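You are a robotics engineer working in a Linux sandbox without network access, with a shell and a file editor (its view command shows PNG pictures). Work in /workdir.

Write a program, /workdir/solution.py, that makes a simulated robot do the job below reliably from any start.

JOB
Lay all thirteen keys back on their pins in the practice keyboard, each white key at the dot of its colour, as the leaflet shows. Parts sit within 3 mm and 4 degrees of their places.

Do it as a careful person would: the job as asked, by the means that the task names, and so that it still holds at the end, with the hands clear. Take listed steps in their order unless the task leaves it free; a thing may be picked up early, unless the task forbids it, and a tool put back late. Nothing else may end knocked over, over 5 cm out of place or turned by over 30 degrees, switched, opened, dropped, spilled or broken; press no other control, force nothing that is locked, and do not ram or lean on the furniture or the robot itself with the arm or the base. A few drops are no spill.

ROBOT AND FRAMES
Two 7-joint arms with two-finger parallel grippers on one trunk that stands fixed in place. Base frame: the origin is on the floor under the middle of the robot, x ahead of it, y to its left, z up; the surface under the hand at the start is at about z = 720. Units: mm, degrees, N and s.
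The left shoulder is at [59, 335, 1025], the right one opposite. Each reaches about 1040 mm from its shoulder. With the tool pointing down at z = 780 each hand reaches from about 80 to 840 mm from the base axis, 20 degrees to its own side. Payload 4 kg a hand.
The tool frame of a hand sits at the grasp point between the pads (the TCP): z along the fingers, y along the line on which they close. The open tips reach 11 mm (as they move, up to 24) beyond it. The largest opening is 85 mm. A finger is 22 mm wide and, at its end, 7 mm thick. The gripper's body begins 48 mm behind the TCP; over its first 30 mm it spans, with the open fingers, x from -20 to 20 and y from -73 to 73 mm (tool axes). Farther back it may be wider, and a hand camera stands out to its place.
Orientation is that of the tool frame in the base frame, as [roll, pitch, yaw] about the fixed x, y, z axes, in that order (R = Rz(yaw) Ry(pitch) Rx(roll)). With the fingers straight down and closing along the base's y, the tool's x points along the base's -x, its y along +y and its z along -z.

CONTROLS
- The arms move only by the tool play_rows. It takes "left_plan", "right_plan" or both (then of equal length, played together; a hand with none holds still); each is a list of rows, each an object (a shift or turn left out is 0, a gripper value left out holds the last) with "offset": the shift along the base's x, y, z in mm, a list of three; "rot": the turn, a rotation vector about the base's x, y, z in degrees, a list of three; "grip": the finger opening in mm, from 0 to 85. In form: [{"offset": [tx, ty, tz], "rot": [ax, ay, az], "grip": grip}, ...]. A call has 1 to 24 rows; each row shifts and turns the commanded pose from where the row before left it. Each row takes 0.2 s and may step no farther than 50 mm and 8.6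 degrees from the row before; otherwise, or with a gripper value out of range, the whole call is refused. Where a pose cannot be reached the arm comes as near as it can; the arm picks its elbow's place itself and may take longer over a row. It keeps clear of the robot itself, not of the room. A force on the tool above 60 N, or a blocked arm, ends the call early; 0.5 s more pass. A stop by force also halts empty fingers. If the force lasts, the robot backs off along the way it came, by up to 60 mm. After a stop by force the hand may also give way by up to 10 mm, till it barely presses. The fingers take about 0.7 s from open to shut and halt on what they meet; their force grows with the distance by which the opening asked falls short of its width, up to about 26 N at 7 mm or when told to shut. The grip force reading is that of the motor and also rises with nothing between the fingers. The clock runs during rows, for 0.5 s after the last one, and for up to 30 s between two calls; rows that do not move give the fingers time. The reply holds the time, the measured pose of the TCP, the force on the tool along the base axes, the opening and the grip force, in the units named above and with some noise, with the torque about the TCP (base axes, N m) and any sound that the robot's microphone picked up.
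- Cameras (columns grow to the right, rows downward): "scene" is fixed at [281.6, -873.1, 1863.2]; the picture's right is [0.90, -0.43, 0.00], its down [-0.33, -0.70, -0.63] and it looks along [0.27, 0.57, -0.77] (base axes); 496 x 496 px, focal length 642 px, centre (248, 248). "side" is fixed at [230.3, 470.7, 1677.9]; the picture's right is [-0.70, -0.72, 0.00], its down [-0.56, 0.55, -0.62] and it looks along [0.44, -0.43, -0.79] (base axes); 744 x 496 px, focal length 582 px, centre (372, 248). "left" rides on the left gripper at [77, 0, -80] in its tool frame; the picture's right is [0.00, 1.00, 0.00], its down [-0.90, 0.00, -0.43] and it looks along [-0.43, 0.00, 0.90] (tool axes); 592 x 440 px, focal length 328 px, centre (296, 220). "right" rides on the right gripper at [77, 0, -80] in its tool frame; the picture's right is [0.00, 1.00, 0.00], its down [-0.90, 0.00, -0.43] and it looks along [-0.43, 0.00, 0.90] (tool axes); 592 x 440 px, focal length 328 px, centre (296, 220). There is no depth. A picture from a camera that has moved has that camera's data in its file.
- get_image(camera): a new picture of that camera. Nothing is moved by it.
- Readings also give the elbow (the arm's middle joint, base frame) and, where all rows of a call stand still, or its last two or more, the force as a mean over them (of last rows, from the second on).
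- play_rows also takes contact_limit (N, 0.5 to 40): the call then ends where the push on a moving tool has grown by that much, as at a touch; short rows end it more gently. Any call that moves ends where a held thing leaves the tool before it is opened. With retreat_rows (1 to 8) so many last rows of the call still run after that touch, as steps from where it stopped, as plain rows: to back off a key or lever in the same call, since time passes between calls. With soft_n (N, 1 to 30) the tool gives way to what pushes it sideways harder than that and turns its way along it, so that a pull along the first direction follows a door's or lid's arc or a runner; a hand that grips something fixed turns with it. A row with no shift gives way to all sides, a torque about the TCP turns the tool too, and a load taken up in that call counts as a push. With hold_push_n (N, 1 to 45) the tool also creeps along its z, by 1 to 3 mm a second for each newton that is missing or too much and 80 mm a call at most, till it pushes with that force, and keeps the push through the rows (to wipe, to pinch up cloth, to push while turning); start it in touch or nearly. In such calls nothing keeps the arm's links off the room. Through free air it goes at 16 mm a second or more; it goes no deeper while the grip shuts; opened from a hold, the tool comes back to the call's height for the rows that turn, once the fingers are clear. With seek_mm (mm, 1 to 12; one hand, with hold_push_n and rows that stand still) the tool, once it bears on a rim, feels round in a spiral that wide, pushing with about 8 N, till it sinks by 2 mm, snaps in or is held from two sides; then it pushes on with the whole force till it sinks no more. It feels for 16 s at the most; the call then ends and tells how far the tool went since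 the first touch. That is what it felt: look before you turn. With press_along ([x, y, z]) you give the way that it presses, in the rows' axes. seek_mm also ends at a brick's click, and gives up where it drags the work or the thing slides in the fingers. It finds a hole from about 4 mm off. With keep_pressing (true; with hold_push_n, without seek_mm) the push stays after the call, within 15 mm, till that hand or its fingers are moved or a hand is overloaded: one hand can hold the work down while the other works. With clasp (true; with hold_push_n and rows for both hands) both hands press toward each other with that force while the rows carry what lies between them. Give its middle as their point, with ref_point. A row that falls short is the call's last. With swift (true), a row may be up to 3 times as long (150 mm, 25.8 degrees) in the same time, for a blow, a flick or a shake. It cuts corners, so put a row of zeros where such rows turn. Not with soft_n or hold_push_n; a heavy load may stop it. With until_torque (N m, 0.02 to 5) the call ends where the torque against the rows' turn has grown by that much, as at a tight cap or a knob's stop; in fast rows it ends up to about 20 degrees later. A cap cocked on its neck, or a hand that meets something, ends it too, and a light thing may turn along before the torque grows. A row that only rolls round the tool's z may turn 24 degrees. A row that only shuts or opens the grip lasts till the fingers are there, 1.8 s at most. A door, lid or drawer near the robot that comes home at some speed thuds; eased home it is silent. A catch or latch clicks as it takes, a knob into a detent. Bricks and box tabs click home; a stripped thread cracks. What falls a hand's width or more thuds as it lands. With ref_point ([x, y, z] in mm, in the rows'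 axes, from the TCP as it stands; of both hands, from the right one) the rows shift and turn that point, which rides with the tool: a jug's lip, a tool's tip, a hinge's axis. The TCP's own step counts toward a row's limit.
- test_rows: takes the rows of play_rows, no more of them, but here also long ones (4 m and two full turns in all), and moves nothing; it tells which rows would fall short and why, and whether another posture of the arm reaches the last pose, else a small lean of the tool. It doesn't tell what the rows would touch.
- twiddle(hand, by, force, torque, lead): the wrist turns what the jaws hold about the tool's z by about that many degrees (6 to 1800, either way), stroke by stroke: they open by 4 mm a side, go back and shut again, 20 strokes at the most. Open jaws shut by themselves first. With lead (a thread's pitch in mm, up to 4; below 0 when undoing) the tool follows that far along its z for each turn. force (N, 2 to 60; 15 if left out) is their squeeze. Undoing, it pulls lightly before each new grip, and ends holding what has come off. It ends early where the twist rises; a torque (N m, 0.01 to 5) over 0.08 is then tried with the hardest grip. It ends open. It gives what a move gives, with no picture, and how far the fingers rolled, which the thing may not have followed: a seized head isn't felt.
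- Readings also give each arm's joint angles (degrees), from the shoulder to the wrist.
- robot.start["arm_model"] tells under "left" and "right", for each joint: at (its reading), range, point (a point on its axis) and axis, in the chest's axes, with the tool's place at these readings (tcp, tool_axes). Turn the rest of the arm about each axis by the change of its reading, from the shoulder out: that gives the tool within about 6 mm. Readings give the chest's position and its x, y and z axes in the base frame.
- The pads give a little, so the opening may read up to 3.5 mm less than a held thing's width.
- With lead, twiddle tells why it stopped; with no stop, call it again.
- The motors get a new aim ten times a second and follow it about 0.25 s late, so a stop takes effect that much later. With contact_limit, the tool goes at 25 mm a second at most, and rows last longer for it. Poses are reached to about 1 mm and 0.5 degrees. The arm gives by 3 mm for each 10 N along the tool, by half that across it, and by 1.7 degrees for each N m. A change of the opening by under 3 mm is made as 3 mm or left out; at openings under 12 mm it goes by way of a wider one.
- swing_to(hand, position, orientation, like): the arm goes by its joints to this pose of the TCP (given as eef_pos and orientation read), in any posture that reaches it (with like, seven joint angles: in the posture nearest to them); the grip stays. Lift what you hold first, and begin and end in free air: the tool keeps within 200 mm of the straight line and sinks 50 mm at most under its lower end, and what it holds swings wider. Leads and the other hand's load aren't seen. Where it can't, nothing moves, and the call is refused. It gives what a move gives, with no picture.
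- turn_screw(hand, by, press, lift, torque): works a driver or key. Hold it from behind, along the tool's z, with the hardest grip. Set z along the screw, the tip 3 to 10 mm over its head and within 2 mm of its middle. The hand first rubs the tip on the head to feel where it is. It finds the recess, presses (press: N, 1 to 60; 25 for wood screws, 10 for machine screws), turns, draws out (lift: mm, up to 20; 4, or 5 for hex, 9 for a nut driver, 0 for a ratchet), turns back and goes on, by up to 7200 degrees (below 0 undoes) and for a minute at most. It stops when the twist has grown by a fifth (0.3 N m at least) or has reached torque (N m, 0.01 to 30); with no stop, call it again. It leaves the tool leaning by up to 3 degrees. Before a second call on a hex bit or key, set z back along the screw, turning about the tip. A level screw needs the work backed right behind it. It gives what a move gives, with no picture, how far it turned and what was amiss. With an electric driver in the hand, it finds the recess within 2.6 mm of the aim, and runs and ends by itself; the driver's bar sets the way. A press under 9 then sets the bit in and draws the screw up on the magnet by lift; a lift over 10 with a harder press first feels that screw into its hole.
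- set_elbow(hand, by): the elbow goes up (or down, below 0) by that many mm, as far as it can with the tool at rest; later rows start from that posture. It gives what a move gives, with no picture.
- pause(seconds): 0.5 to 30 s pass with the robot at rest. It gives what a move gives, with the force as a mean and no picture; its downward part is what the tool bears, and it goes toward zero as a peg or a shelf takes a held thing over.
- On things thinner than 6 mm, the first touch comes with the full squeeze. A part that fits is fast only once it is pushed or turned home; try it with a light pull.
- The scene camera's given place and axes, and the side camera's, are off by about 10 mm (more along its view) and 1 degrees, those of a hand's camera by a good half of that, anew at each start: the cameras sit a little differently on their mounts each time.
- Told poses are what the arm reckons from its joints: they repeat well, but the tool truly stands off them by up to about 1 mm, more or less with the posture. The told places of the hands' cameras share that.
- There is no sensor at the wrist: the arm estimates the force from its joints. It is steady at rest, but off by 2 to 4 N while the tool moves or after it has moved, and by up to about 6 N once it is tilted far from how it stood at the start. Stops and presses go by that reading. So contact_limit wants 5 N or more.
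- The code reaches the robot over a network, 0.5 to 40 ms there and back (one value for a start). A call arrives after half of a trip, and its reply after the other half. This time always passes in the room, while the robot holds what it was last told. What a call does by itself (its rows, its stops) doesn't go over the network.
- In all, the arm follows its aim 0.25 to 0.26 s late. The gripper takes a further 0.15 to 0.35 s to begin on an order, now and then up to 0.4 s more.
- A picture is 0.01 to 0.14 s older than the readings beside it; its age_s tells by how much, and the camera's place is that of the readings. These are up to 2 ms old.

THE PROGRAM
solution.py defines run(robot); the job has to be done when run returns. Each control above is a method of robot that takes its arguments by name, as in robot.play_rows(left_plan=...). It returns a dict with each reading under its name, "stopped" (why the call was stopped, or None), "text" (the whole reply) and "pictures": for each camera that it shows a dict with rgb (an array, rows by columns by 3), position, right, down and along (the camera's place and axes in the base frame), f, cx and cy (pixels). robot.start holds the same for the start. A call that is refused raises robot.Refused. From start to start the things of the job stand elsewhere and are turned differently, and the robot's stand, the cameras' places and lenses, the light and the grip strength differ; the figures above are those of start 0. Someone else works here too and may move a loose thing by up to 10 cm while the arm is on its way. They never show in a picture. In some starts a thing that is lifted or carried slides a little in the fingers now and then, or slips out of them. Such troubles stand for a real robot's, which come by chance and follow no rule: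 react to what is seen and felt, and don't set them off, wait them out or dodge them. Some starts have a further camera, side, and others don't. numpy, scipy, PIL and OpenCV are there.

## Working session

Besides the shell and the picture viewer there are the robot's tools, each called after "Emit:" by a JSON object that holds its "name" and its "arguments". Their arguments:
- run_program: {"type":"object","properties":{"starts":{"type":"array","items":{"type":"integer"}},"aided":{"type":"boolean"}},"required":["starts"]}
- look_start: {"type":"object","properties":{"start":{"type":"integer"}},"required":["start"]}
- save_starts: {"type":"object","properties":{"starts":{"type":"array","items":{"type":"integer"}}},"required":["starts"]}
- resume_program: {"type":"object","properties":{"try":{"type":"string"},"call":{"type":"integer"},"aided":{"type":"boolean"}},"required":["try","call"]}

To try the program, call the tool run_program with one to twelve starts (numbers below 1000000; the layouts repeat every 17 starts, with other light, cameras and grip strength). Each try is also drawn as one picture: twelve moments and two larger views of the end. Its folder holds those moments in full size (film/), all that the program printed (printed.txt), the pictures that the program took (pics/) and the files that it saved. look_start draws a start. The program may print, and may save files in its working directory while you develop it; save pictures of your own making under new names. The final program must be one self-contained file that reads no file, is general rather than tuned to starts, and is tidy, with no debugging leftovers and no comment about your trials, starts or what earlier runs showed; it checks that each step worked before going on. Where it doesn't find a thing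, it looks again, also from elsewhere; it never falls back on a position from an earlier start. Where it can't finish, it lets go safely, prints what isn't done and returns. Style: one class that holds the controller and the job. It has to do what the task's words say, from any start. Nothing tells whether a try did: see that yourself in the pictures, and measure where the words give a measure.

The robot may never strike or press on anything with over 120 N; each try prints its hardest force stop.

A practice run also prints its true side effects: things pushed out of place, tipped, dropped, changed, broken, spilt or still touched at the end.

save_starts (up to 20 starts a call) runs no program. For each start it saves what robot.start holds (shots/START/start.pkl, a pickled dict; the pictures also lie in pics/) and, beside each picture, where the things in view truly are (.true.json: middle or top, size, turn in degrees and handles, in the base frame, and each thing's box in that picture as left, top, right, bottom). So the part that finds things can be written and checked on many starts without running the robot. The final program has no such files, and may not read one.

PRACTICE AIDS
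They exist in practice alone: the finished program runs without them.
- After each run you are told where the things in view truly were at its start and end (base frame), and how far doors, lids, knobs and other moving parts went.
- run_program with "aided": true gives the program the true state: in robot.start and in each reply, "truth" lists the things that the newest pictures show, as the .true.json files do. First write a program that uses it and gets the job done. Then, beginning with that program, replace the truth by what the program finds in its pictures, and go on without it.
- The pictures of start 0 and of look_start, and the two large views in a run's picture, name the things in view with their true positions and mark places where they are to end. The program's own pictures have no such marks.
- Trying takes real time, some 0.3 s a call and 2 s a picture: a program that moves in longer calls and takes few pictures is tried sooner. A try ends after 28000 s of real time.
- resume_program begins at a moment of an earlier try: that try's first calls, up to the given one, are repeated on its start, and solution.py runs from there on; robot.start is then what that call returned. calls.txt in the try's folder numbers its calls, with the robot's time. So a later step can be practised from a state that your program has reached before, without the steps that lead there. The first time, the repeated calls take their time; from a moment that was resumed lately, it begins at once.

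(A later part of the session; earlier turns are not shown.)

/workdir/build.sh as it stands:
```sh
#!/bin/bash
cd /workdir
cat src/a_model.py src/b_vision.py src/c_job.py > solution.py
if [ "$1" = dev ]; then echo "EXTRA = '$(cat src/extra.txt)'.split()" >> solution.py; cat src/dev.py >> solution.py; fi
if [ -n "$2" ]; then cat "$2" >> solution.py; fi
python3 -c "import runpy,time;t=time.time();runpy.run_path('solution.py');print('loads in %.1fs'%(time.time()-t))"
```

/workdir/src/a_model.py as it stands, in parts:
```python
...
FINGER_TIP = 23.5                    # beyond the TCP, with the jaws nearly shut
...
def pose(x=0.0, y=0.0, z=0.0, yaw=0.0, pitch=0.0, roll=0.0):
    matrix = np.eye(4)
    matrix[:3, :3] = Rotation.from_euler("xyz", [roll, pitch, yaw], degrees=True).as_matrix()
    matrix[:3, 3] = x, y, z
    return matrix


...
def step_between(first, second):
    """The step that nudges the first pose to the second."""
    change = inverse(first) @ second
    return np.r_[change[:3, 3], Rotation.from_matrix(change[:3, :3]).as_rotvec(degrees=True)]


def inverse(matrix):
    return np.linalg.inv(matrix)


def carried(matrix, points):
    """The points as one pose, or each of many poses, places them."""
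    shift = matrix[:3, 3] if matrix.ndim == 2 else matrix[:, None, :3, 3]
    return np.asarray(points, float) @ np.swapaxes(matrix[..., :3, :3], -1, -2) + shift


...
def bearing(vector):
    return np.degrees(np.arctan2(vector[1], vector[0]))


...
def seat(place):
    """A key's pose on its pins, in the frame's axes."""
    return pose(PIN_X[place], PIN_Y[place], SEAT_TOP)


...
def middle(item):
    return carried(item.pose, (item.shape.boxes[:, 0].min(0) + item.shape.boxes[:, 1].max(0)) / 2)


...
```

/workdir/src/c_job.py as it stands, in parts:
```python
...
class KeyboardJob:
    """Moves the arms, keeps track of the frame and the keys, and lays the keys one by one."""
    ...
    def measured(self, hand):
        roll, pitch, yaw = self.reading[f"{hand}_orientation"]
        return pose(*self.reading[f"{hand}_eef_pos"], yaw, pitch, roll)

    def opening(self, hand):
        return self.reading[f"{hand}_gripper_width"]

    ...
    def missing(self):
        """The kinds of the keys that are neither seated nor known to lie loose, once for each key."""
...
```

View /workdir/start0/pics/000_side.png

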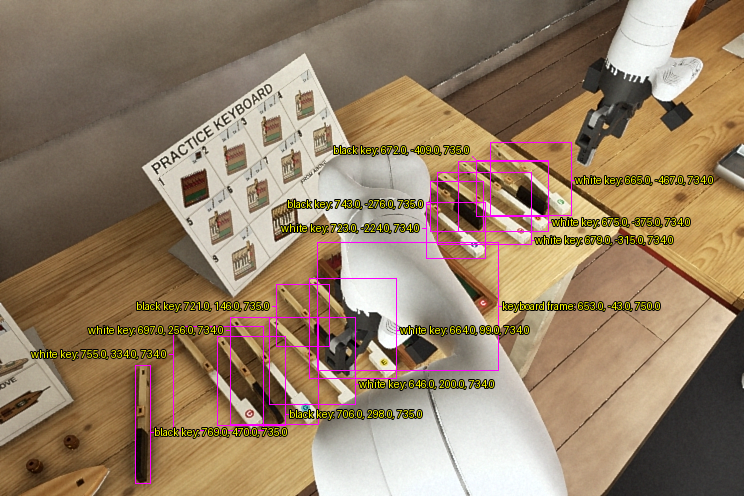

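```bash
cd /workdir && cat > src/dev.py <<'EOF'

# ---- development logging (not part of the final program)
import pickle as _pk, functools as _ft, time as _time
np.set_printoptions(precision=2, suppress=True, linewidth=170)
_lines = []
def _say(text, loud=False):
    _lines.append(text)
    if loud: print(text[:200])
def _fmt(v):
    if isinstance(v, np.ndarray) and v.shape == (4, 4):
        e = Rotation.from_matrix(v[:3, :3]).as_euler('xyz', degrees=True)
        return '<%.1f %.1f %.1f|%.1f %.1f %.1f>' % (*v[:3, 3], *e)
    if isinstance(v, Record):
        if hasattr(v, 'rgb'): return 'view%s' % getattr(v, 'n', '')
        if hasattr(v, 'grasp'): return 'plan(%s c=%.1f tip=%s %s)' % (v.hand, v.cost, carried(v.grasp, (0, 0, FINGER_TIP)).round(0), _fmt(v.grasp).split('|')[1])
        if hasattr(v, 'shape'): return '%s/%s%s%s' % (getattr(v.shape, 'kind', 'frame'), getattr(v.shape, 'quarter', ''), _fmt(v.pose), ' s=%.2f n=%d' % (v.score, v.count) if hasattr(v, 'count') else '')
    if isinstance(v, dict): return '{}'
    if isinstance(v, partial): return v.func.__name__ + str(v.keywords)
    if callable(v): return getattr(v, '__name__', '?')
    if isinstance(v, (list, tuple)): return '[' + ' '.join(_fmt(x) for x in v[:3]) + ']'
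    if isinstance(v, (float, np.floating)): return '%.2f' % v
    return str(v)
class _Rec:
    def __init__(s, r): s.r = r; s.start = r.start; s.Refused = r.Refused; s.n = 0; s.log = []; s.truth = None
    def __getattr__(s, name):
        def call(**kw):
            try: out = getattr(s.r, name)(**kw)
            except s.Refused as e:
                _say('   REFUSED %s %s' % (name, e), True); s.log.append((name, kw, None)); raise
            s.n += 1; s.log.append((name, kw, {x: y for x, y in out.items() if x not in ('pictures', 'truth')}))
            if out.get('stopped'): _say('   STOP #%d %s' % (s.n, out['stopped'][:90]), 'contact' not in out['stopped'])
            for l in out['text'].split('\n'):
                if any(w in l.lower() for w in ('sound', 'heard', 'thud', 'click', 'microph')): _say('   SOUND #%d %s' % (s.n, l[:150]), True)
            return out
        return call
_last = {}
_fit0 = fit
def fit(*a, **k):
    _last['fit'] = r = _fit0(*a, **k); return r
_lfk0 = locate_fallen_key
def locate_fallen_key(views, rough, kinds):
    r = _lfk0(views, rough, kinds); _say('   fallen %s: %s -> %s merit %.2f' % ([v.n for v in views], _fmt(rough), _fmt(r), getattr(r, 'merit', -1)), True); return r
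def _wrap(name, extra=None, only_false=False, loud='false'):
    f = getattr(KeyboardJob, name)
    @_ft.wraps(f)
    def g(self, *a, **k):
        r = f(self, *a, **k)
        bad = r is None or (isinstance(r, (bool, np.bool_)) and not r)
        if only_false and not bad: return r
        _say('#%d t%.0f %s(%s) -> %s %s' % (self.robot.n, self.reading['time'], name, ', '.join(_fmt(x) for x in a[:2]), _fmt(r), extra(self, a, r) if extra else ''), loud == 'always' or (loud == 'false' and bad))
        return r
    setattr(KeyboardJob, name, g)
_sc = lambda s, a, r: 's=%.2f n=%d' % (_last['fit'].score, _last['fit'].count)
_look0 = KeyboardJob.look
def _look(self, hand):
    v = _look0(self, hand); v.n = self.robot.n; return v
KeyboardJob.look = _look
_keys = lambda s, a, r: 'missing %s; ' % s.missing() + ' '.join('%s/%d(%.0f,%.0f,%.0f)' % (k.shape.kind, k.shape.quarter, *middle(k)[:2], bearing(k.pose[:2, 0])) for k in s.loose)
_wrap('move', lambda s, a, r: 'at %s q=%s F=%s' % (_fmt(s.measured(a[0])), s.reading[a[0] + '_joint angles'], s.reading[a[0] + '_ft_force']), True, 'never')
_wrap('swing'); _wrap('locate_frame', lambda s, a, r: _fmt(s.frame)); _wrap('frame_in', _sc)
_wrap('calibrate', lambda s, a, r: '%s %s' % (s.arms[a[0]].mount_error, _fmt(s.frame)))
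_wrap('survey', _keys, loud='never'); _wrap('search_at', _keys, loud='never'); _wrap('next_action')
_wrap('take', lambda s, a, r: _sc(s, a, r) + ' w=%.1f q=%s' % (s.opening(a[1].hand), s.reading[a[1].hand + '_joint angles']))
_wrap('check_hold', lambda s, a, r: _sc(s, a, r) + ' w=%.1f F=%s %s' % (s.opening(a[0]), s.reading[a[0] + '_ft_force'], _fmt(inverse(s.arms[a[0]].held.pose))))
_wrap('lay'); _wrap('roll', loud='always'); _wrap('relay', loud='always'); _wrap('lower_onto_pins'); _wrap('inspect')
_wrap('sits', lambda s, a, r: _sc(s, a, r) + ' %s' % step_between(s.frame @ seat(a[1]), _last['fit'].pose))
_wrap('on_pins'); _wrap('travel', None, True)
for _n in EXTRA: _wrap(_n)
def run(robot):
    rec = _Rec(robot); t0 = _time.time(); job = KeyboardJob(rec)
    try: job.run()
    except Exception:
        import traceback; _say(traceback.format_exc()); print(traceback.format_exc())
    finally:
        _say('real %.0f s, cpu %.0f s, sim %.0f s' % (_time.time() - t0, _time.process_time(), job.reading['time']), True)
        open('dev.txt', 'w').write('\n'.join(_lines) + '\n')
        _pk.dump(rec.log, open('log.pkl', 'wb'))
EOF
./build.sh dev
```

```text
loads in 0.7s
```

Emit:
{"name": "run_program", "arguments": {"starts": [0]}}

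```text
start 0: the program ran to its end; ended at 634 s after 316 calls; force stops 0; side effects: none; picture: runs/011_start0/film.png
truly, at the start (base frame, mm): keyboard frame middle [653.0, -43.0, 750.0], turned -96.0 degrees; white key middle [755.0, 334.0, 734.0], turned -92.0 degrees; black key middle [721.0, 146.0, 735.0], turned -94.0 degrees; white key middle [675.0, -375.0, 734.0], turned -94.0 degrees; black key middle [743.0, -276.0, 735.0], turned -95.0 degrees; white key middle [664.0, 99.0, 734.0], turned -96.0 degrees; white key middle [665.0, -467.0, 734.0], turned -104.0 degrees; black key middle [769.0, 470.0, 735.0], turned -122.0 degrees; white key middle [697.0, 256.0, 734.0], turned -94.0 degrees; black key middle [706.0, 298.0, 735.0], turned -95.0 degrees; white key middle [723.0, -224.0, 734.0], turned -96.0 degrees; black key middle [672.0, -409.0, 735.0], turned -95.0 degrees; white key middle [646.0, 200.0, 734.0], turned -90.0 degrees; white key middle [679.0, -315.0, 734.0], turned -92.0 degrees
truly, at the end (base frame, mm): keyboard frame middle [653.0, -43.0, 750.0], turned -96.0 degrees; white key middle [673.0, 38.0, 760.0], turned -96.0 degrees; black key middle [690.0, -43.0, 761.0], turned -96.0 degrees; white key middle [671.0, 14.0, 760.0], turned -96.0 degrees; black key middle [687.0, -71.0, 761.0], turned -96.0 degrees; white key middle [668.0, -9.0, 760.0], turned -96.0 degrees; white key middle [666.0, -32.0, 760.0], turned -96.0 degrees; black key middle [697.0, 25.0, 761.0], turned -96.0 degrees; white key middle [663.0, -56.0, 760.0], turned -96.0 degrees; black key middle [694.0, -2.0, 761.0], turned -96.0 degrees; white key middle [661.0, -80.0, 760.0], turned -96.0 degrees; black key middle [684.0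, -97.0, 761.0], turned -96.0 degrees; white key middle [659.0, -103.0, 760.0], turned -96.0 degrees; white key middle [656.0, -126.0, 760.0], turned -96.0 degrees; white dinghy middle [604.0, 540.0, 728.0], turned -95.0 degrees; steel ballast middle [611.0, 635.0, 735.0], turned -95.0 degrees
   fallen [40, 42, 44]: A/3<845.0 270.1 728.0|-2.4 -3.9 86.4> s=0.73 n=93 -> A/3<857.1 272.4 710.2|-10.4 -2.0 85.1> s=0.53 n=93 merit 0.53
   fallen [49, 51, 53]: black/0<701.6 -186.3 703.6|6.1 -7.7 -96.8> s=0.69 n=76 -> black/0<714.2 -177.8 700.2|28.5 7.9 -94.8> s=0.40 n=78 merit 0.40
   STOP #208 stopped in row 7 (right hand): the held thing left the tool; the commanded pose is now the
#208 t427 lower_onto_pins(right, 9) -> False 
#208 t427 lay(A/0<737.4 -227.7 720.0|-0.0 -0.0 -5.9> s=1.00 n=112, plan(right c=16.1 tip=[48.  0.  9.] 180.0 -15.0 0.0>)) -> False 
   STOP #216 stopped in row 4 (right hand): the held thing left the tool; the commanded pose is now the
#216 t444 lower_onto_pins(right, 9) -> False 
#216 t444 lay(A/0<745.4 -229.1 720.0|0.0 -0.0 -6.0> s=1.00 n=123, plan(right c=17.8 tip=[60.  0.  9.] 180.0 -15.0 0.0>)) -> False 
   STOP #239 stopped in row 4 (right hand): the held thing left the tool; the commanded pose is now the
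#239 t486 lower_onto_pins(right, 10) -> False 
#239 t486 lay(black/0<682.6 -410.7 720.0|-0.0 -0.0 -4.7> s=1.00 n=79, plan(right c=14.5 tip=[27.  0.  9.] 180.0 -15.0 0.0>)) -> False 
   STOP #279 stopped in row 7 (right hand): the held thing left the tool; the commanded pose is now the
#279 t564 lower_onto_pins(right, 12) -> False 
#279 t564 lay(high C/0<693.6 -316.8 720.0|0.0 -0.0 -2.3> s=1.00 n=115, plan(right c=16.1 tip=[48.  0.  9.] 180.0 -15.0 0.0>)) -> False 
   fallen [281, 283, 285]: high C/1<696.8 -335.2 720.4|-0.9 -0.7 1.1> s=1.00 n=104 -> high C/1<696.7 -335.4 720.1|-1.1 -0.1 1.1> s=0.97 n=98 merit 0.97
#294 t596 roll(high C/1<696.6 -335.9 720.1|-1.1 -0.1 1.3> s=0.97 n=98, plan(right c=3.7 tip=[  0. -20.   9.] 180.0 15.0 -90.0>)) -> True 
#313 t628 sits(view313, 6) -> False s=0.71 n=88 [ 0.15  0.25  0.13 -0.11 -0.16 -0.09]
All thirteen keys sit on their pins.
real 912 s, cpu 68 s, sim 634 s
```

View /workdir/runs/011_start0/film.png

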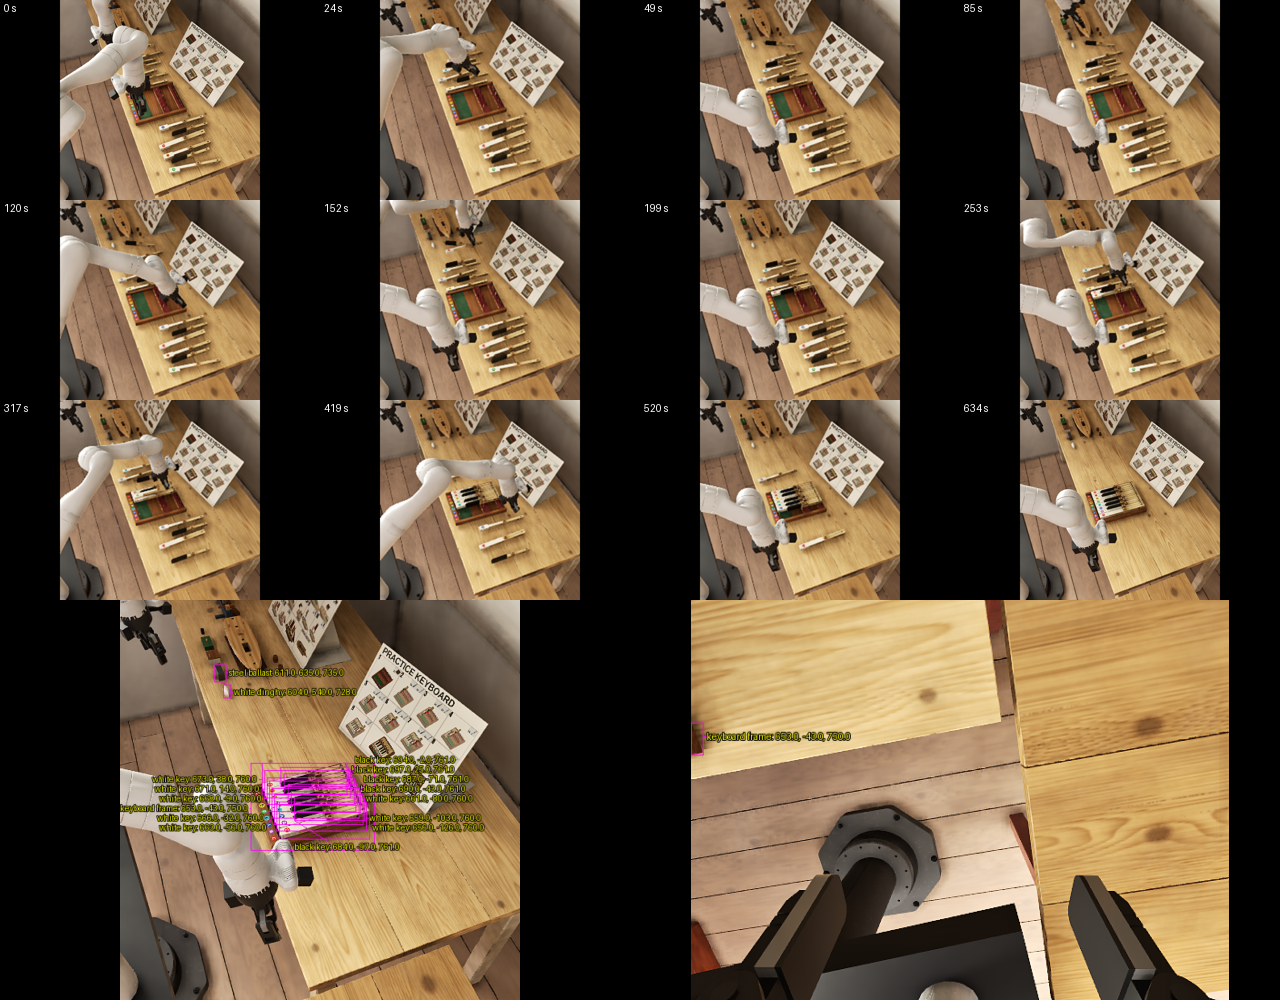

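```bash
cd /workdir && cut -c1-230 runs/011_start0/dev.txt | head -150
```

```text
#2 t9 swing(left, <396.1 438.9 1003.1|180.0 -10.0 15.0>) -> True 
#4 t18 swing(right, <396.1 -438.9 1003.1|180.0 -10.0 -15.0>) -> True 
#8 t24 frame_in(view8, <654.0 -44.0 720.0|0.0 0.0 -6.0>) -> <651.5 -46.2 725.3|-0.1 -0.3 -6.2> s=0.89 n=406
#8 t24 locate_frame(right, [650. -24. 720.]) -> True <651.5 -46.2 720.0|0.0 0.0 -6.2>
#18 t40 calibrate(right) -> True [ 1.96 -5.24  5.37 -0.4  -0.47 -0.13] <653.3 -43.7 720.0|0.0 0.0 -6.0>
#20 t44 search_at([ 616.89 -364.28  720.  ]) -> None missing ['low C', 'black', 'E', 'black', 'G', 'black', 'A', 'black', 'B']; D/0(676,-376,-4) high C/0(680,-316,-2) black/0(673,-410,-5) F/0(666,-468,-14)
#30 t69 swing(left, <640.0 -13.9 910.0|180.0 -25.0 -67.2>) -> True 
#34 t74 calibrate(left) -> True [-1.12  5.22  1.18  0.35 -0.5  -0.05] <652.6 -42.3 720.0|0.0 0.0 -5.6>
#36 t78 search_at([679.68 212.31 720.  ]) -> None missing ['A', 'black']; D/0(676,-376,-4) low C/0(754,336,-2) G/0(697,257,-4) high C/0(680,-316,-2) black/0(673,-410,-5) black/0(722,148,-4) black/0(706,299,-5) E/0(666,100,-5) F/0(
#38 t85 search_at([701.33 411.13 720.  ]) -> None missing ['A', 'black']; D/0(676,-376,-4) low C/0(755,335,-2) G/0(697,257,-4) high C/0(680,-316,-2) black/0(673,-410,-5) black/0(722,148,-4) black/0(706,299,-5) black/0(769,472,-32)
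   fallen [40, 42, 44]: A/3<845.0 270.1 728.0|-2.4 -3.9 86.4> s=0.73 n=93 -> A/3<857.1 272.4 710.2|-10.4 -2.0 85.1> s=0.53 n=93 merit 0.53
#44 t99 search_at([690.5  311.72 720.  ]) -> None missing ['A', 'black']; D/0(676,-376,-4) low C/0(755,335,-2) G/0(697,257,-4) high C/0(680,-316,-2) B/0(647,201,1) black/0(673,-410,-5) black/0(722,148,-4) black/0(706,299,-5) black
#46 t103 search_at([714.32 530.43 720.  ]) -> None missing ['A', 'black']; D/0(676,-376,-4) low C/0(755,335,-2) G/0(697,257,-4) high C/0(680,-316,-2) B/0(647,201,1) black/0(673,-410,-5) black/0(722,148,-4) black/0(706,299,-5) blac
   fallen [49, 51, 53]: black/0<701.6 -186.3 703.6|6.1 -7.7 -96.8> s=0.69 n=76 -> black/0<714.2 -177.8 700.2|28.5 7.9 -94.8> s=0.40 n=78 merit 0.40
#53 t122 search_at([ 627.72 -264.87  720.  ]) -> None missing ['A', 'black']; D/0(676,-376,-4) low C/0(755,335,-2) G/0(697,257,-4) high C/0(680,-317,-2) B/0(647,201,1) black/0(673,-410,-5) black/0(722,148,-4) black/0(706,299,-5) b
#55 t126 search_at([ 602.82 -493.52  720.  ]) -> None missing ['A']; D/0(676,-376,-4) high C/0(680,-316,-2) low C/0(755,335,-2) G/0(697,257,-4) B/0(647,201,1) black/0(673,-410,-5) black/0(722,148,-4) black/0(706,299,-5) black/0(76
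#57 t133 search_at([651.53 -46.16 720.  ]) -> None missing []; D/0(676,-376,-4) high C/0(680,-316,-2) low C/0(755,335,-2) E/0(666,99,-6) G/0(697,257,-4) A/0(724,-225,-6) B/0(647,201,1) black/0(673,-410,-5) black/0(722,148,-4) blac
#57 t133 survey() -> None missing []; D/0(676,-376,-4) high C/0(680,-316,-2) low C/0(755,335,-2) E/0(666,99,-6) G/0(697,257,-4) A/0(724,-225,-6) B/0(647,201,1) black/0(673,-410,-5) black/0(722,148,-4) black/0(706,299,-5) black/0(7
#57 t133 next_action() -> [lay{'place': 0} low C/0<769.5 339.1 720.0|-0.0 -0.0 -1.7> s=1.00 n=115 plan(left c=3.3 tip=[44.  0.  9.] 180.0 -15.0 0.0>)] 
#63 t150 take(low C/0<768.7 338.2 720.0|-0.0 -0.0 -1.7> s=1.00 n=115, plan(left c=3.3 tip=[44.  0.  9.] 180.0 -15.0 0.0>)) -> True s=1.00 n=97 w=12.7 q=[7.1, 67.5, 22.2, 50.5, -27.0, 50.9, 15.7]
#66 t155 check_hold(left, view66) -> True s=1.00 n=54 w=12.7 F=[-0.2, -0.5, -1.0] <39.3 -0.3 31.2|180.0 -15.1 -0.1>
#66 t155 frame_in(view66, <652.6 -42.3 720.0|0.0 0.0 -5.6>) -> <652.8 -42.6 720.5|0.0 0.1 -5.8> s=0.89 n=105
#69 t160 check_hold(left, view69) -> True s=0.97 n=54 w=12.7 F=[0.9, -1.0, 0.4] <39.3 -0.3 31.1|180.0 -15.1 -0.1>
#69 t160 on_pins(0, <687.7 41.3 746.3|-0.1 -0.2 -5.7>) -> True 
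#69 t160 lower_onto_pins(left, 0) -> True 
#73 t166 frame_in(view73, <652.8 -42.6 720.0|0.0 0.0 -5.8>) -> <652.8 -42.1 720.0|-0.0 0.0 -5.6> s=0.87 n=411
#73 t166 sits(view73, 0) -> True s=1.00 n=111 [ 0.65  0.42  0.71  0.07  0.06 -0.  ]
#73 t166 inspect([0]) -> True 
#73 t166 lay(low C/0<768.7 338.2 720.0|-0.0 -0.0 -1.7> s=1.00 n=115, plan(left c=3.3 tip=[44.  0.  9.] 180.0 -15.0 0.0>)) -> True 
#73 t166 next_action() -> [lay{'place': 1} black/0<777.5 466.6 720.0|-0.0 -0.0 -31.6> s=1.00 n=79 plan(left c=13.5 tip=[15.  0.  9.] 180.0 -15.0 0.0>)] 
#78 t178 take(black/0<777.4 465.1 720.0|0.0 -0.0 -31.7> s=1.00 n=79, plan(left c=13.5 tip=[15.  0.  9.] 180.0 -15.0 0.0>)) -> True s=1.00 n=88 w=12.0 q=[-10.4, 68.3, 12.8, 46.8, -27.1, 57.0, 59.1]
#81 t184 check_hold(left, view81) -> True s=0.95 n=57 w=12.0 F=[0.2, -0.4, -0.1] <10.0 -0.4 30.9|-180.0 -15.5 -0.1>
#81 t184 frame_in(view81, <652.8 -42.1 720.0|-0.0 0.0 -5.6>) -> <652.8 -42.2 720.8|0.0 0.0 -5.8> s=0.90 n=126
#84 t187 check_hold(left, view84) -> True s=1.00 n=57 w=12.0 F=[0.6, -0.5, 0.7] <10.0 -0.3 30.8|-180.0 -15.4 -0.1>
#84 t187 on_pins(1, <707.1 25.3 760.3|-0.0 0.1 -5.6>) -> True 
#84 t187 lower_onto_pins(left, 1) -> True 
#88 t193 frame_in(view88, <652.8 -42.2 720.0|0.0 0.0 -5.8>) -> <653.0 -42.0 720.0|-0.0 0.0 -5.6> s=0.87 n=420
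#88 t193 sits(view88, 1) -> True s=1.00 n=73 [ 0.52  0.09  0.47 -0.04  0.04  0.02]
#88 t193 inspect([1]) -> True 
#88 t193 lay(black/0<777.4 465.1 720.0|0.0 -0.0 -31.7> s=1.00 n=79, plan(left c=13.5 tip=[15.  0.  9.] 180.0 -15.0 0.0>)) -> True 
#88 t193 next_action() -> [lay{'place': 2} D/0<689.7 -376.6 720.0|-0.0 0.0 -4.3> s=1.00 n=123 plan(right c=16.1 tip=[48.  0.  9.] 180.0 -15.0 0.0>)] 
#94 t209 take(D/0<689.6 -376.3 720.0|-0.0 0.0 -4.3> s=1.00 n=123, plan(right c=16.1 tip=[48.  0.  9.] 180.0 -15.0 0.0>)) -> True s=1.00 n=93 w=12.7 q=[10.5, 59.5, 29.8, 74.0, -39.8, 40.8, 26.5]
#97 t215 check_hold(right, view97) -> True s=0.81 n=37 w=12.7 F=[-0.3, 1.7, -1.0] <42.3 0.1 32.3|-180.0 -15.0 -0.1>
#97 t215 frame_in(view97, <653.0 -42.0 720.0|-0.0 0.0 -5.6>) -> <653.3 -43.3 720.9|0.0 0.1 -6.2> s=0.89 n=141
#100 t218 check_hold(right, view100) -> True s=1.00 n=38 w=12.7 F=[0.8, 0.3, 1.4] <42.2 0.1 31.9|-180.0 -15.0 -0.2>
#100 t218 on_pins(2, <685.7 12.0 758.6|0.0 -0.4 -6.1>) -> True 
#100 t218 lower_onto_pins(right, 2) -> True 
#104 t224 frame_in(view104, <653.3 -43.3 720.0|0.0 0.0 -6.2>) -> <653.5 -43.7 720.0|-0.0 0.0 -6.0> s=0.89 n=444
#104 t224 sits(view104, 2) -> True s=1.00 n=111 [ 0.4  -0.13  0.62 -0.17 -0.08 -0.13]
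#104 t224 inspect([2]) -> True 
#104 t224 lay(D/0<689.6 -376.3 720.0|-0.0 0.0 -4.3> s=1.00 n=123, plan(right c=16.1 tip=[48.  0.  9.] 180.0 -15.0 0.0>)) -> True 
#104 t224 next_action() -> [lay{'place': 3} black/0<715.8 298.3 720.0|-0.0 -0.0 -4.6> s=1.00 n=79 plan(left c=14.5 tip=[27.  0.  9.] 180.0 -15.0 0.0>)] 
#107 t237 swing(right, <396.1 -438.9 1003.1|180.0 -10.0 -15.0>) -> True 
#112 t247 take(black/0<716.0 297.0 720.0|-0.0 -0.0 -4.6> s=1.00 n=79, plan(left c=14.5 tip=[27.  0.  9.] 180.0 -15.0 0.0>)) -> True s=1.00 n=88 w=12.0 q=[16.0, 59.4, 26.9, 72.8, -36.4, 40.4, 26.2]
#115 t252 check_hold(left, view115) -> True s=0.78 n=53 w=12.0 F=[0.8, -0.2, -0.6] <21.6 -0.3 31.5|-180.0 -15.1 -0.2>
#115 t252 frame_in(view115, <653.5 -43.7 720.0|-0.0 0.0 -6.0>) -> <652.8 -41.9 720.6|0.1 0.0 -6.0> s=0.87 n=152
#118 t256 check_hold(left, view118) -> True s=1.00 n=53 w=12.0 F=[0.6, -2.5, 0.6] <21.5 -0.3 31.3|-180.0 -15.2 -0.3>
#118 t256 on_pins(3, <704.1 -2.7 760.6|-0.3 -0.2 -6.1>) -> True 
#118 t256 lower_onto_pins(left, 3) -> True 
#122 t262 frame_in(view122, <652.8 -41.9 720.0|0.0 0.0 -6.0>) -> <653.2 -42.4 720.0|-0.0 0.0 -5.6> s=0.88 n=441
#122 t262 sits(view122, 3) -> True s=1.00 n=75 [ 0.51  0.25  0.73 -0.14  0.12 -0.65]
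#122 t262 inspect([3]) -> True 
#122 t262 lay(black/0<716.0 297.0 720.0|-0.0 -0.0 -4.6> s=1.00 n=79, plan(left c=14.5 tip=[27.  0.  9.] 180.0 -15.0 0.0>)) -> True 
#122 t262 next_action() -> [lay{'place': 4} E/0<679.0 92.6 720.0|0.0 -0.0 -5.7> s=1.00 n=115 plan(left c=24.1 tip=[44.  0. 12.] 180.0 -10.0 0.0>)] 
#127 t273 take(E/0<678.0 93.7 720.0|0.0 0.0 -5.3> s=1.00 n=115, plan(left c=24.1 tip=[44.  0. 12.] 180.0 -10.0 0.0>)) -> True s=1.00 n=113 w=12.7 q=[34.0, 65.3, 32.5, 58.0, -33.3, 54.5, 1.7]
#130 t277 check_hold(left, view130) -> True s=0.91 n=58 w=12.7 F=[0.5, 0.8, -0.8] <40.6 -0.4 35.2|-180.0 -10.4 -0.1>
#130 t277 frame_in(view130, <653.2 -42.4 720.0|-0.0 0.0 -5.6>) -> <652.8 -42.3 720.2|0.1 0.1 -6.0> s=0.90 n=174
#133 t281 check_hold(left, view133) -> True s=1.00 n=58 w=12.7 F=[-1.6, 0.3, -0.2] <40.6 -0.3 35.0|-180.0 -10.4 -0.2>
#133 t281 on_pins(4, <681.8 -15.3 755.7|-0.1 0.0 -5.9>) -> True 
#133 t281 lower_onto_pins(left, 4) -> True 
#137 t287 frame_in(view137, <652.8 -42.3 720.0|0.0 0.0 -6.0>) -> <652.9 -42.3 720.0|-0.0 0.0 -5.6> s=0.96 n=454
#137 t287 sits(view137, 4) -> True s=1.00 n=112 [ 0.6  -0.33  0.74 -0.18 -0.06 -0.13]
#137 t287 inspect([4]) -> True 
#137 t287 lay(E/0<678.0 93.7 720.0|0.0 0.0 -5.3> s=1.00 n=115, plan(left c=24.1 tip=[44.  0. 12.] 180.0 -10.0 0.0>)) -> True 
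#137 t287 next_action() -> [lay{'place': 5} F/0<680.5 -466.2 720.0|-0.0 0.0 -13.7> s=1.00 n=115 plan(right c=16.1 tip=[48.  0.  9.] 180.0 -15.0 0.0>)] 
#140 t301 swing(left, <396.1 438.9 1003.1|180.0 -10.0 15.0>) -> True 
#145 t311 take(F/0<680.1 -465.9 720.0|-0.0 0.0 -13.7> s=1.00 n=115, plan(right c=16.1 tip=[48.  0.  9.] 180.0 -15.0 0.0>)) -> True s=1.00 n=93 w=12.0 q=[-11.9, 57.5, 0.8, 72.0, -0.4, 35.7, -1.1]
#148 t317 check_hold(right, view148) -> True s=0.92 n=37 w=12.0 F=[0.7, 2.1, -0.2] <40.8 -0.1 22.0|-180.0 -23.0 0.1>
#148 t317 frame_in(view148, <652.9 -42.3 720.0|-0.0 0.0 -5.6>) -> <653.5 -42.9 720.4|0.0 0.1 -6.4> s=0.87 n=192
#151 t320 check_hold(right, view151) -> True s=0.95 n=37 w=12.0 F=[-1.2, 2.6, 3.2] <40.3 -0.2 24.0|-180.0 -23.4 0.3>
#151 t320 on_pins(5, <680.4 -28.6 767.3|-0.3 0.7 -6.7>) -> True 
#151 t320 lower_onto_pins(right, 5) -> True 
#155 t326 frame_in(view155, <653.5 -42.9 720.0|0.0 0.0 -6.4>) -> <653.7 -43.6 720.0|-0.0 0.0 -6.1> s=0.96 n=481
#155 t326 sits(view155, 5) -> True s=1.00 n=121 [ 0.41 -0.32  0.35 -0.17 -0.   -0.09]
#155 t326 inspect([5]) -> True 
#155 t326 lay(F/0<680.1 -465.9 720.0|-0.0 0.0 -13.7> s=1.00 n=115, plan(right c=16.1 tip=[48.  0.  9.] 180.0 -15.0 0.0>)) -> True 
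#155 t326 next_action() -> [lay{'place': 6} black/0<731.8 147.0 720.0|-0.0 -0.0 -4.1> s=1.00 n=79 plan(left c=13.8 tip=[19.  0.  9.] 180.0 -15.0 0.0>)] 
#161 t342 take(black/0<730.7 146.1 720.0|-0.0 -0.0 -4.0> s=1.00 n=79, plan(left c=13.8 tip=[19.  0.  9.] 180.0 -15.0 0.0>)) -> True s=1.00 n=88 w=12.0 q=[14.8, 61.5, -3.8, 62.6, 10.1, 41.6, -19.1]
#164 t347 check_hold(left, view164) -> True s=0.96 n=55 w=12.0 F=[1.8, -0.4, -0.7] <14.0 -0.3 31.7|-180.0 -15.3 -0.2>
#164 t347 frame_in(view164, <653.7 -43.6 720.0|-0.0 0.0 -6.1>) -> <652.8 -42.0 720.0|0.1 0.0 -5.9> s=0.96 n=191
#167 t350 check_hold(left, view167) -> True s=1.00 n=55 w=12.0 F=[1.5, 0.2, -0.2] <13.9 -0.3 31.6|-180.0 -15.2 -0.2>
#167 t350 on_pins(6, <699.8 -43.6 759.3|-0.2 -0.2 -5.7>) -> True 
#167 t350 lower_onto_pins(left, 6) -> True 
#171 t356 frame_in(view171, <652.8 -42.0 720.0|0.0 0.0 -5.9>) -> <653.1 -42.2 720.0|-0.0 0.0 -5.6> s=0.96 n=477
#171 t356 sits(view171, 6) -> True s=0.88 n=88 [ 0.67  0.28  0.32 -0.22 -0.05 -0.41]
#171 t356 inspect([6]) -> True 
#171 t356 lay(black/0<730.7 146.1 720.0|-0.0 -0.0 -4.0> s=1.00 n=79, plan(left c=13.8 tip=[19.  0.  9.] 180.0 -15.0 0.0>)) -> True 
#171 t356 next_action() -> [lay{'place': 7} G/0<711.6 257.4 720.0|0.0 -0.0 -4.1> s=1.00 n=115 plan(left c=16.6 tip=[48.  0. 10.] 180.0 -20.0 0.0>)] 
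#176 t368 take(G/0<711.2 256.5 720.0|0.0 -0.0 -4.1> s=1.00 n=115, plan(left c=16.6 tip=[48.  0. 10.] 180.0 -20.0 0.0>)) -> True s=1.00 n=91 w=12.0 q=[4.3, 57.6, -4.4, 74.0, 9.1, 28.8, -9.1]
#179 t373 check_hold(left, view179) -> True s=0.93 n=49 w=12.0 F=[0.3, -0.1, -0.8] <41.0 -0.3 32.1|180.0 -20.0 -0.1>
#179 t373 frame_in(view179, <653.1 -42.2 720.0|-0.0 0.0 -5.6>) -> <652.6 -42.0 720.0|-0.0 0.0 -5.9> s=0.96 n=176
#182 t377 check_hold(left, view182) -> True s=1.00 n=49 w=12.0 F=[-0.4, -0.9, -0.5] <41.0 -0.3 32.2|180.0 -20.0 -0.1>
#182 t377 on_pins(7, <677.5 -54.9 759.6|-0.1 0.1 -5.9>) -> True 
#182 t377 lower_onto_pins(left, 7) -> True 
#186 t383 frame_in(view186, <652.6 -42.0 720.0|0.0 0.0 -5.9>) -> <652.8 -42.0 720.0|-0.0 0.0 -5.6> s=0.96 n=489
#186 t383 sits(view186, 7) -> True s=0.99 n=112 [ 0.38 -0.5   0.31 -0.09  0.13  0.31]
#186 t383 inspect([7]) -> True 
#186 t383 lay(G/0<711.2 256.5 720.0|0.0 -0.0 -4.1> s=1.00 n=115, plan(left c=16.6 tip=[48.  0. 10.] 180.0 -20.0 0.0>)) -> True 
#186 t383 next_action() -> [lay{'place': 8} black/0<754.0 -277.3 720.0|0.0 -0.0 -4.6> s=1.00 n=76 plan(right c=14.5 tip=[27.  0.  9.] 180.0 -15.0 0.0>)] 
#192 t399 take(black/0<753.6 -277.4 720.0|0.0 -0.0 -4.7> s=1.00 n=76, plan(right c=14.5 tip=[27.  0.  9.] 180.0 -15.0 0.0>)) -> True s=1.00 n=85 w=12.0 q=[7.0, 62.4, 4.8, 60.3, -2.4, 42.7, -8.6]
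#195 t404 check_hold(right, view195) -> True s=0.80 n=53 w=12.0 F=[0.2, 0.8, -1.8] <21.8 0.1 30.9|-180.0 -15.1 0.0>
#195 t404 frame_in(view195, <652.8 -42.0 720.0|-0.0 0.0 -5.6>) -> <653.8 -43.5 720.1|-0.0 -0.0 -6.2> s=0.96 n=211
#198 t407 check_hold(right, view198) -> True s=1.00 n=53 w=12.0 F=[1.6, 0.8, 0.1] <21.7 0.1 30.8|-180.0 -15.1 -0.1>
#198 t407 on_pins(8, <697.8 -71.8 759.7|-0.0 -0.1 -6.2>) -> True 
#198 t407 lower_onto_pins(right, 8) -> True 
#202 t413 frame_in(view202, <653.8 -43.5 720.0|0.0 0.0 -6.2>) -> <653.6 -43.6 720.0|-0.0 0.0 -6.1> s=0.95 n=515
#202 t413 sits(view202, 8) -> True s=0.97 n=76 [ 0.35 -0.5   0.36  0.04 -0.01  0.29]
#202 t413 inspect([8]) -> True 
#202 t413 lay(black/0<753.6 -277.4 720.0|0.0 -0.0 -4.7> s=1.00 n=76, plan(right c=14.5 tip=[27.  0.  9.] 180.0 -15.0 0.0>)) -> True 
#202 t413 next_action() -> [lay{'place': 9} A/0<738.0 -227.9 720.0|-0.0 -0.0 -5.9> s=1.00 n=112 plan(right c=16.1 tip=[48.  0.  9.] 180.0 -15.0 0.0>)] 
#207 t425 take(A/0<737.4 -227.7 720.0|-0.0 -0.0 -5.9> s=1.00 n=112, plan(right c=16.1 tip=[48.  0.  9.] 180.0 -15.0 0.0>)) -> True s=1.00 n=93 w=12.0 q=[12.0, 63.8, 6.4, 57.0, -2.2, 44.9, -14.3]
   STOP #208 stopped in row 7 (right hand): the held thing left the tool; the commanded pose is now the
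#208 t427 move(right, <779.2 -231.9 833.4|179.9 -15.0 -5.9>) -> False at <779.4 -231.9 833.9|179.8 -15.1 -5.8> q=[11.9, 57.8, 6.5, 54.0, -1.8, 53.8, -14.0] F=[-1.4, 0.8, -1.4]
#208 t427 lower_onto_pins(right, 9) -> False 
#208 t427 lay(A/0<737.4 -227.7 720.0|-0.0 -0.0 -5.9> s=1.00 n=112, plan(right c=16.1 tip=[48.  0.  9.] 180.0 -15.0 0.0>)) -> False 
#210 t429 search_at([ 779.4 -231.9  833.9]) -> None missing []; A/0(732,-226,-6) high C/0(680,-316,-2) B/0(647,201,1) black/0(673,-410,-5)
#210 t429 next_action() -> [lay{'place': 9} A/0<745.8 -229.3 720.0|-0.0 0.0 -5.9> s=1.00 n=123 plan(right c=17.8 tip=[60.  0.  9.] 180.0 -15.0 0.0>)] 
#215 t443 take(A/0<745.4 -229.1 720.0|0.0 -0.0 -6.0> s=1.00 n=123, plan(right c=17.8 tip=[60.  0.  9.] 180.0 -15.0 0.0>)) -> True s=1.00 n=89 w=12.0 q=[11.1, 66.6, 6.1, 50.0, -2.2, 49.0, -14.2]
   STOP #216 stopped in row 4 (right hand): the held thing left the tool; the commanded pose is now the
#216 t444 move(right, <799.1 -234.7 833.7|-180.0 -15.0 -6.0>) -> False at <798.9 -235.0 801.4|180.0 -14.9 -6.1> q=[11.0, 63.0, 6.2, 48.6, -2.1, 54.2, -14.0] F=[0.4, 0.3, -1.0]
#216 t444 lower_onto_pins(right, 9) -> False 
#216 t444 lay(A/0<745.4 -229.1 720.0|0.0 -0.0 -6.0> s=1.00 n=123, plan(right c=17.8 tip=[60.  0.  9.] 180.0 -15.0 0.0>)) -> False 
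#218 t446 search_at([ 798.9 -235.   801.4]) -> None missing []; A/0(733,-226,-6) high C/0(680,-316,-2) B/0(647,201,1) black/0(673,-410,-5)
#218 t446 next_action() -> [lay{'place': 9} A/0<747.1 -229.2 720.0|0.0 0.0 -6.0> s=1.00 n=123 plan(right c=16.9 tip=[56.  0.  9.] 180.0 -15.0 0.0>)] 
#223 t459 take(A/0<746.9 -229.1 720.0|0.0 0.0 -5.9> s=1.00 n=123, plan(right c=16.9 tip=[56.  0.  9.] 180.0 -15.0 0.0>)) -> True s=1.00 n=91 w=12.0 q=[11.1, 66.3, 5.9, 50.8, -2.0, 48.6, -14.0]
#226 t464 check_hold(right, view226) -> True s=0.91 n=34 w=12.0 F=[1.7, 2.0, -1.6] <49.7 -0.0 30.7|180.0 -14.8 0.2>
#226 t464 frame_in(view226, <653.6 -43.6 720.0|-0.0 0.0 -6.1>) -> <653.9 -43.5 720.1|-0.0 -0.0 -6.1> s=0.96 n=212
#229 t467 check_hold(right, view229) -> True s=1.00 n=35 w=12.0 F=[0.2, 2.3, -0.1] <49.6 0.1 30.4|180.0 -14.8 0.1>
#229 t467 on_pins(9, <675.7 -83.2 759.9|-0.1 -0.4 -6.4>) -> True 
#229 t467 lower_onto_pins(right, 9) -> True 
#233 t473 frame_in(view233, <653.9 -43.5 720.0|0.0 0.0 -6.1>) -> <653.9 -43.8 720.0|-0.0 0.0 -6.1> s=0.95 n=524
#233 t473 sits(view233, 9) -> True s=0.95 n=112 [ 0.16 -0.52  0.83 -0.11 -0.02  0.06]
#233 t473 inspect([9]) -> True 
#233 t473 lay(A/0<746.9 -229.1 720.0|0.0 0.0 -5.9> s=1.00 n=123, plan(right c=16.9 tip=[56.  0.  9.] 180.0 -15.0 0.0>)) -> True 
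#233 t473 next_action() -> [lay{'place': 10} black/0<682.6 -410.7 720.0|-0.0 -0.0 -4.6> s=1.00 n=79 plan(right c=14.5 tip=[27.  0.  9.] 180.0 -15.0 0.0>)] 
#238 t485 take(black/0<682.6 -410.7 720.0|-0.0 -0.0 -4.7> s=1.00 n=79, plan(right c=14.5 tip=[27.  0.  9.] 180.0 -15.0 0.0>)) -> True s=1.00 n=85 w=12.0 q=[-7.1, 54.5, 1.1, 79.6, -3.1, 30.9, 5.6]
   STOP #239 stopped in row 4 (right hand): the held thing left the tool; the commanded pose is now the
#239 t486 move(right, <703.4 -412.4 833.3|180.0 -15.0 -4.6>) -> False at <703.0 -412.5 813.5|179.9 -15.0 -4.5> q=[-7.0, 48.9, 1.4, 78.1, -2.8, 38.1, 5.2] F=[1.2, 1.3, -1.6]
#239 t486 lower_onto_pins(right, 10) -> False 
#239 t486 lay(black/0<682.6 -410.7 720.0|-0.0 -0.0 -4.7> s=1.00 n=79, plan(right c=14.5 tip=[27.  0.  9.] 180.0 -15.0 0.0>)) -> False 
```

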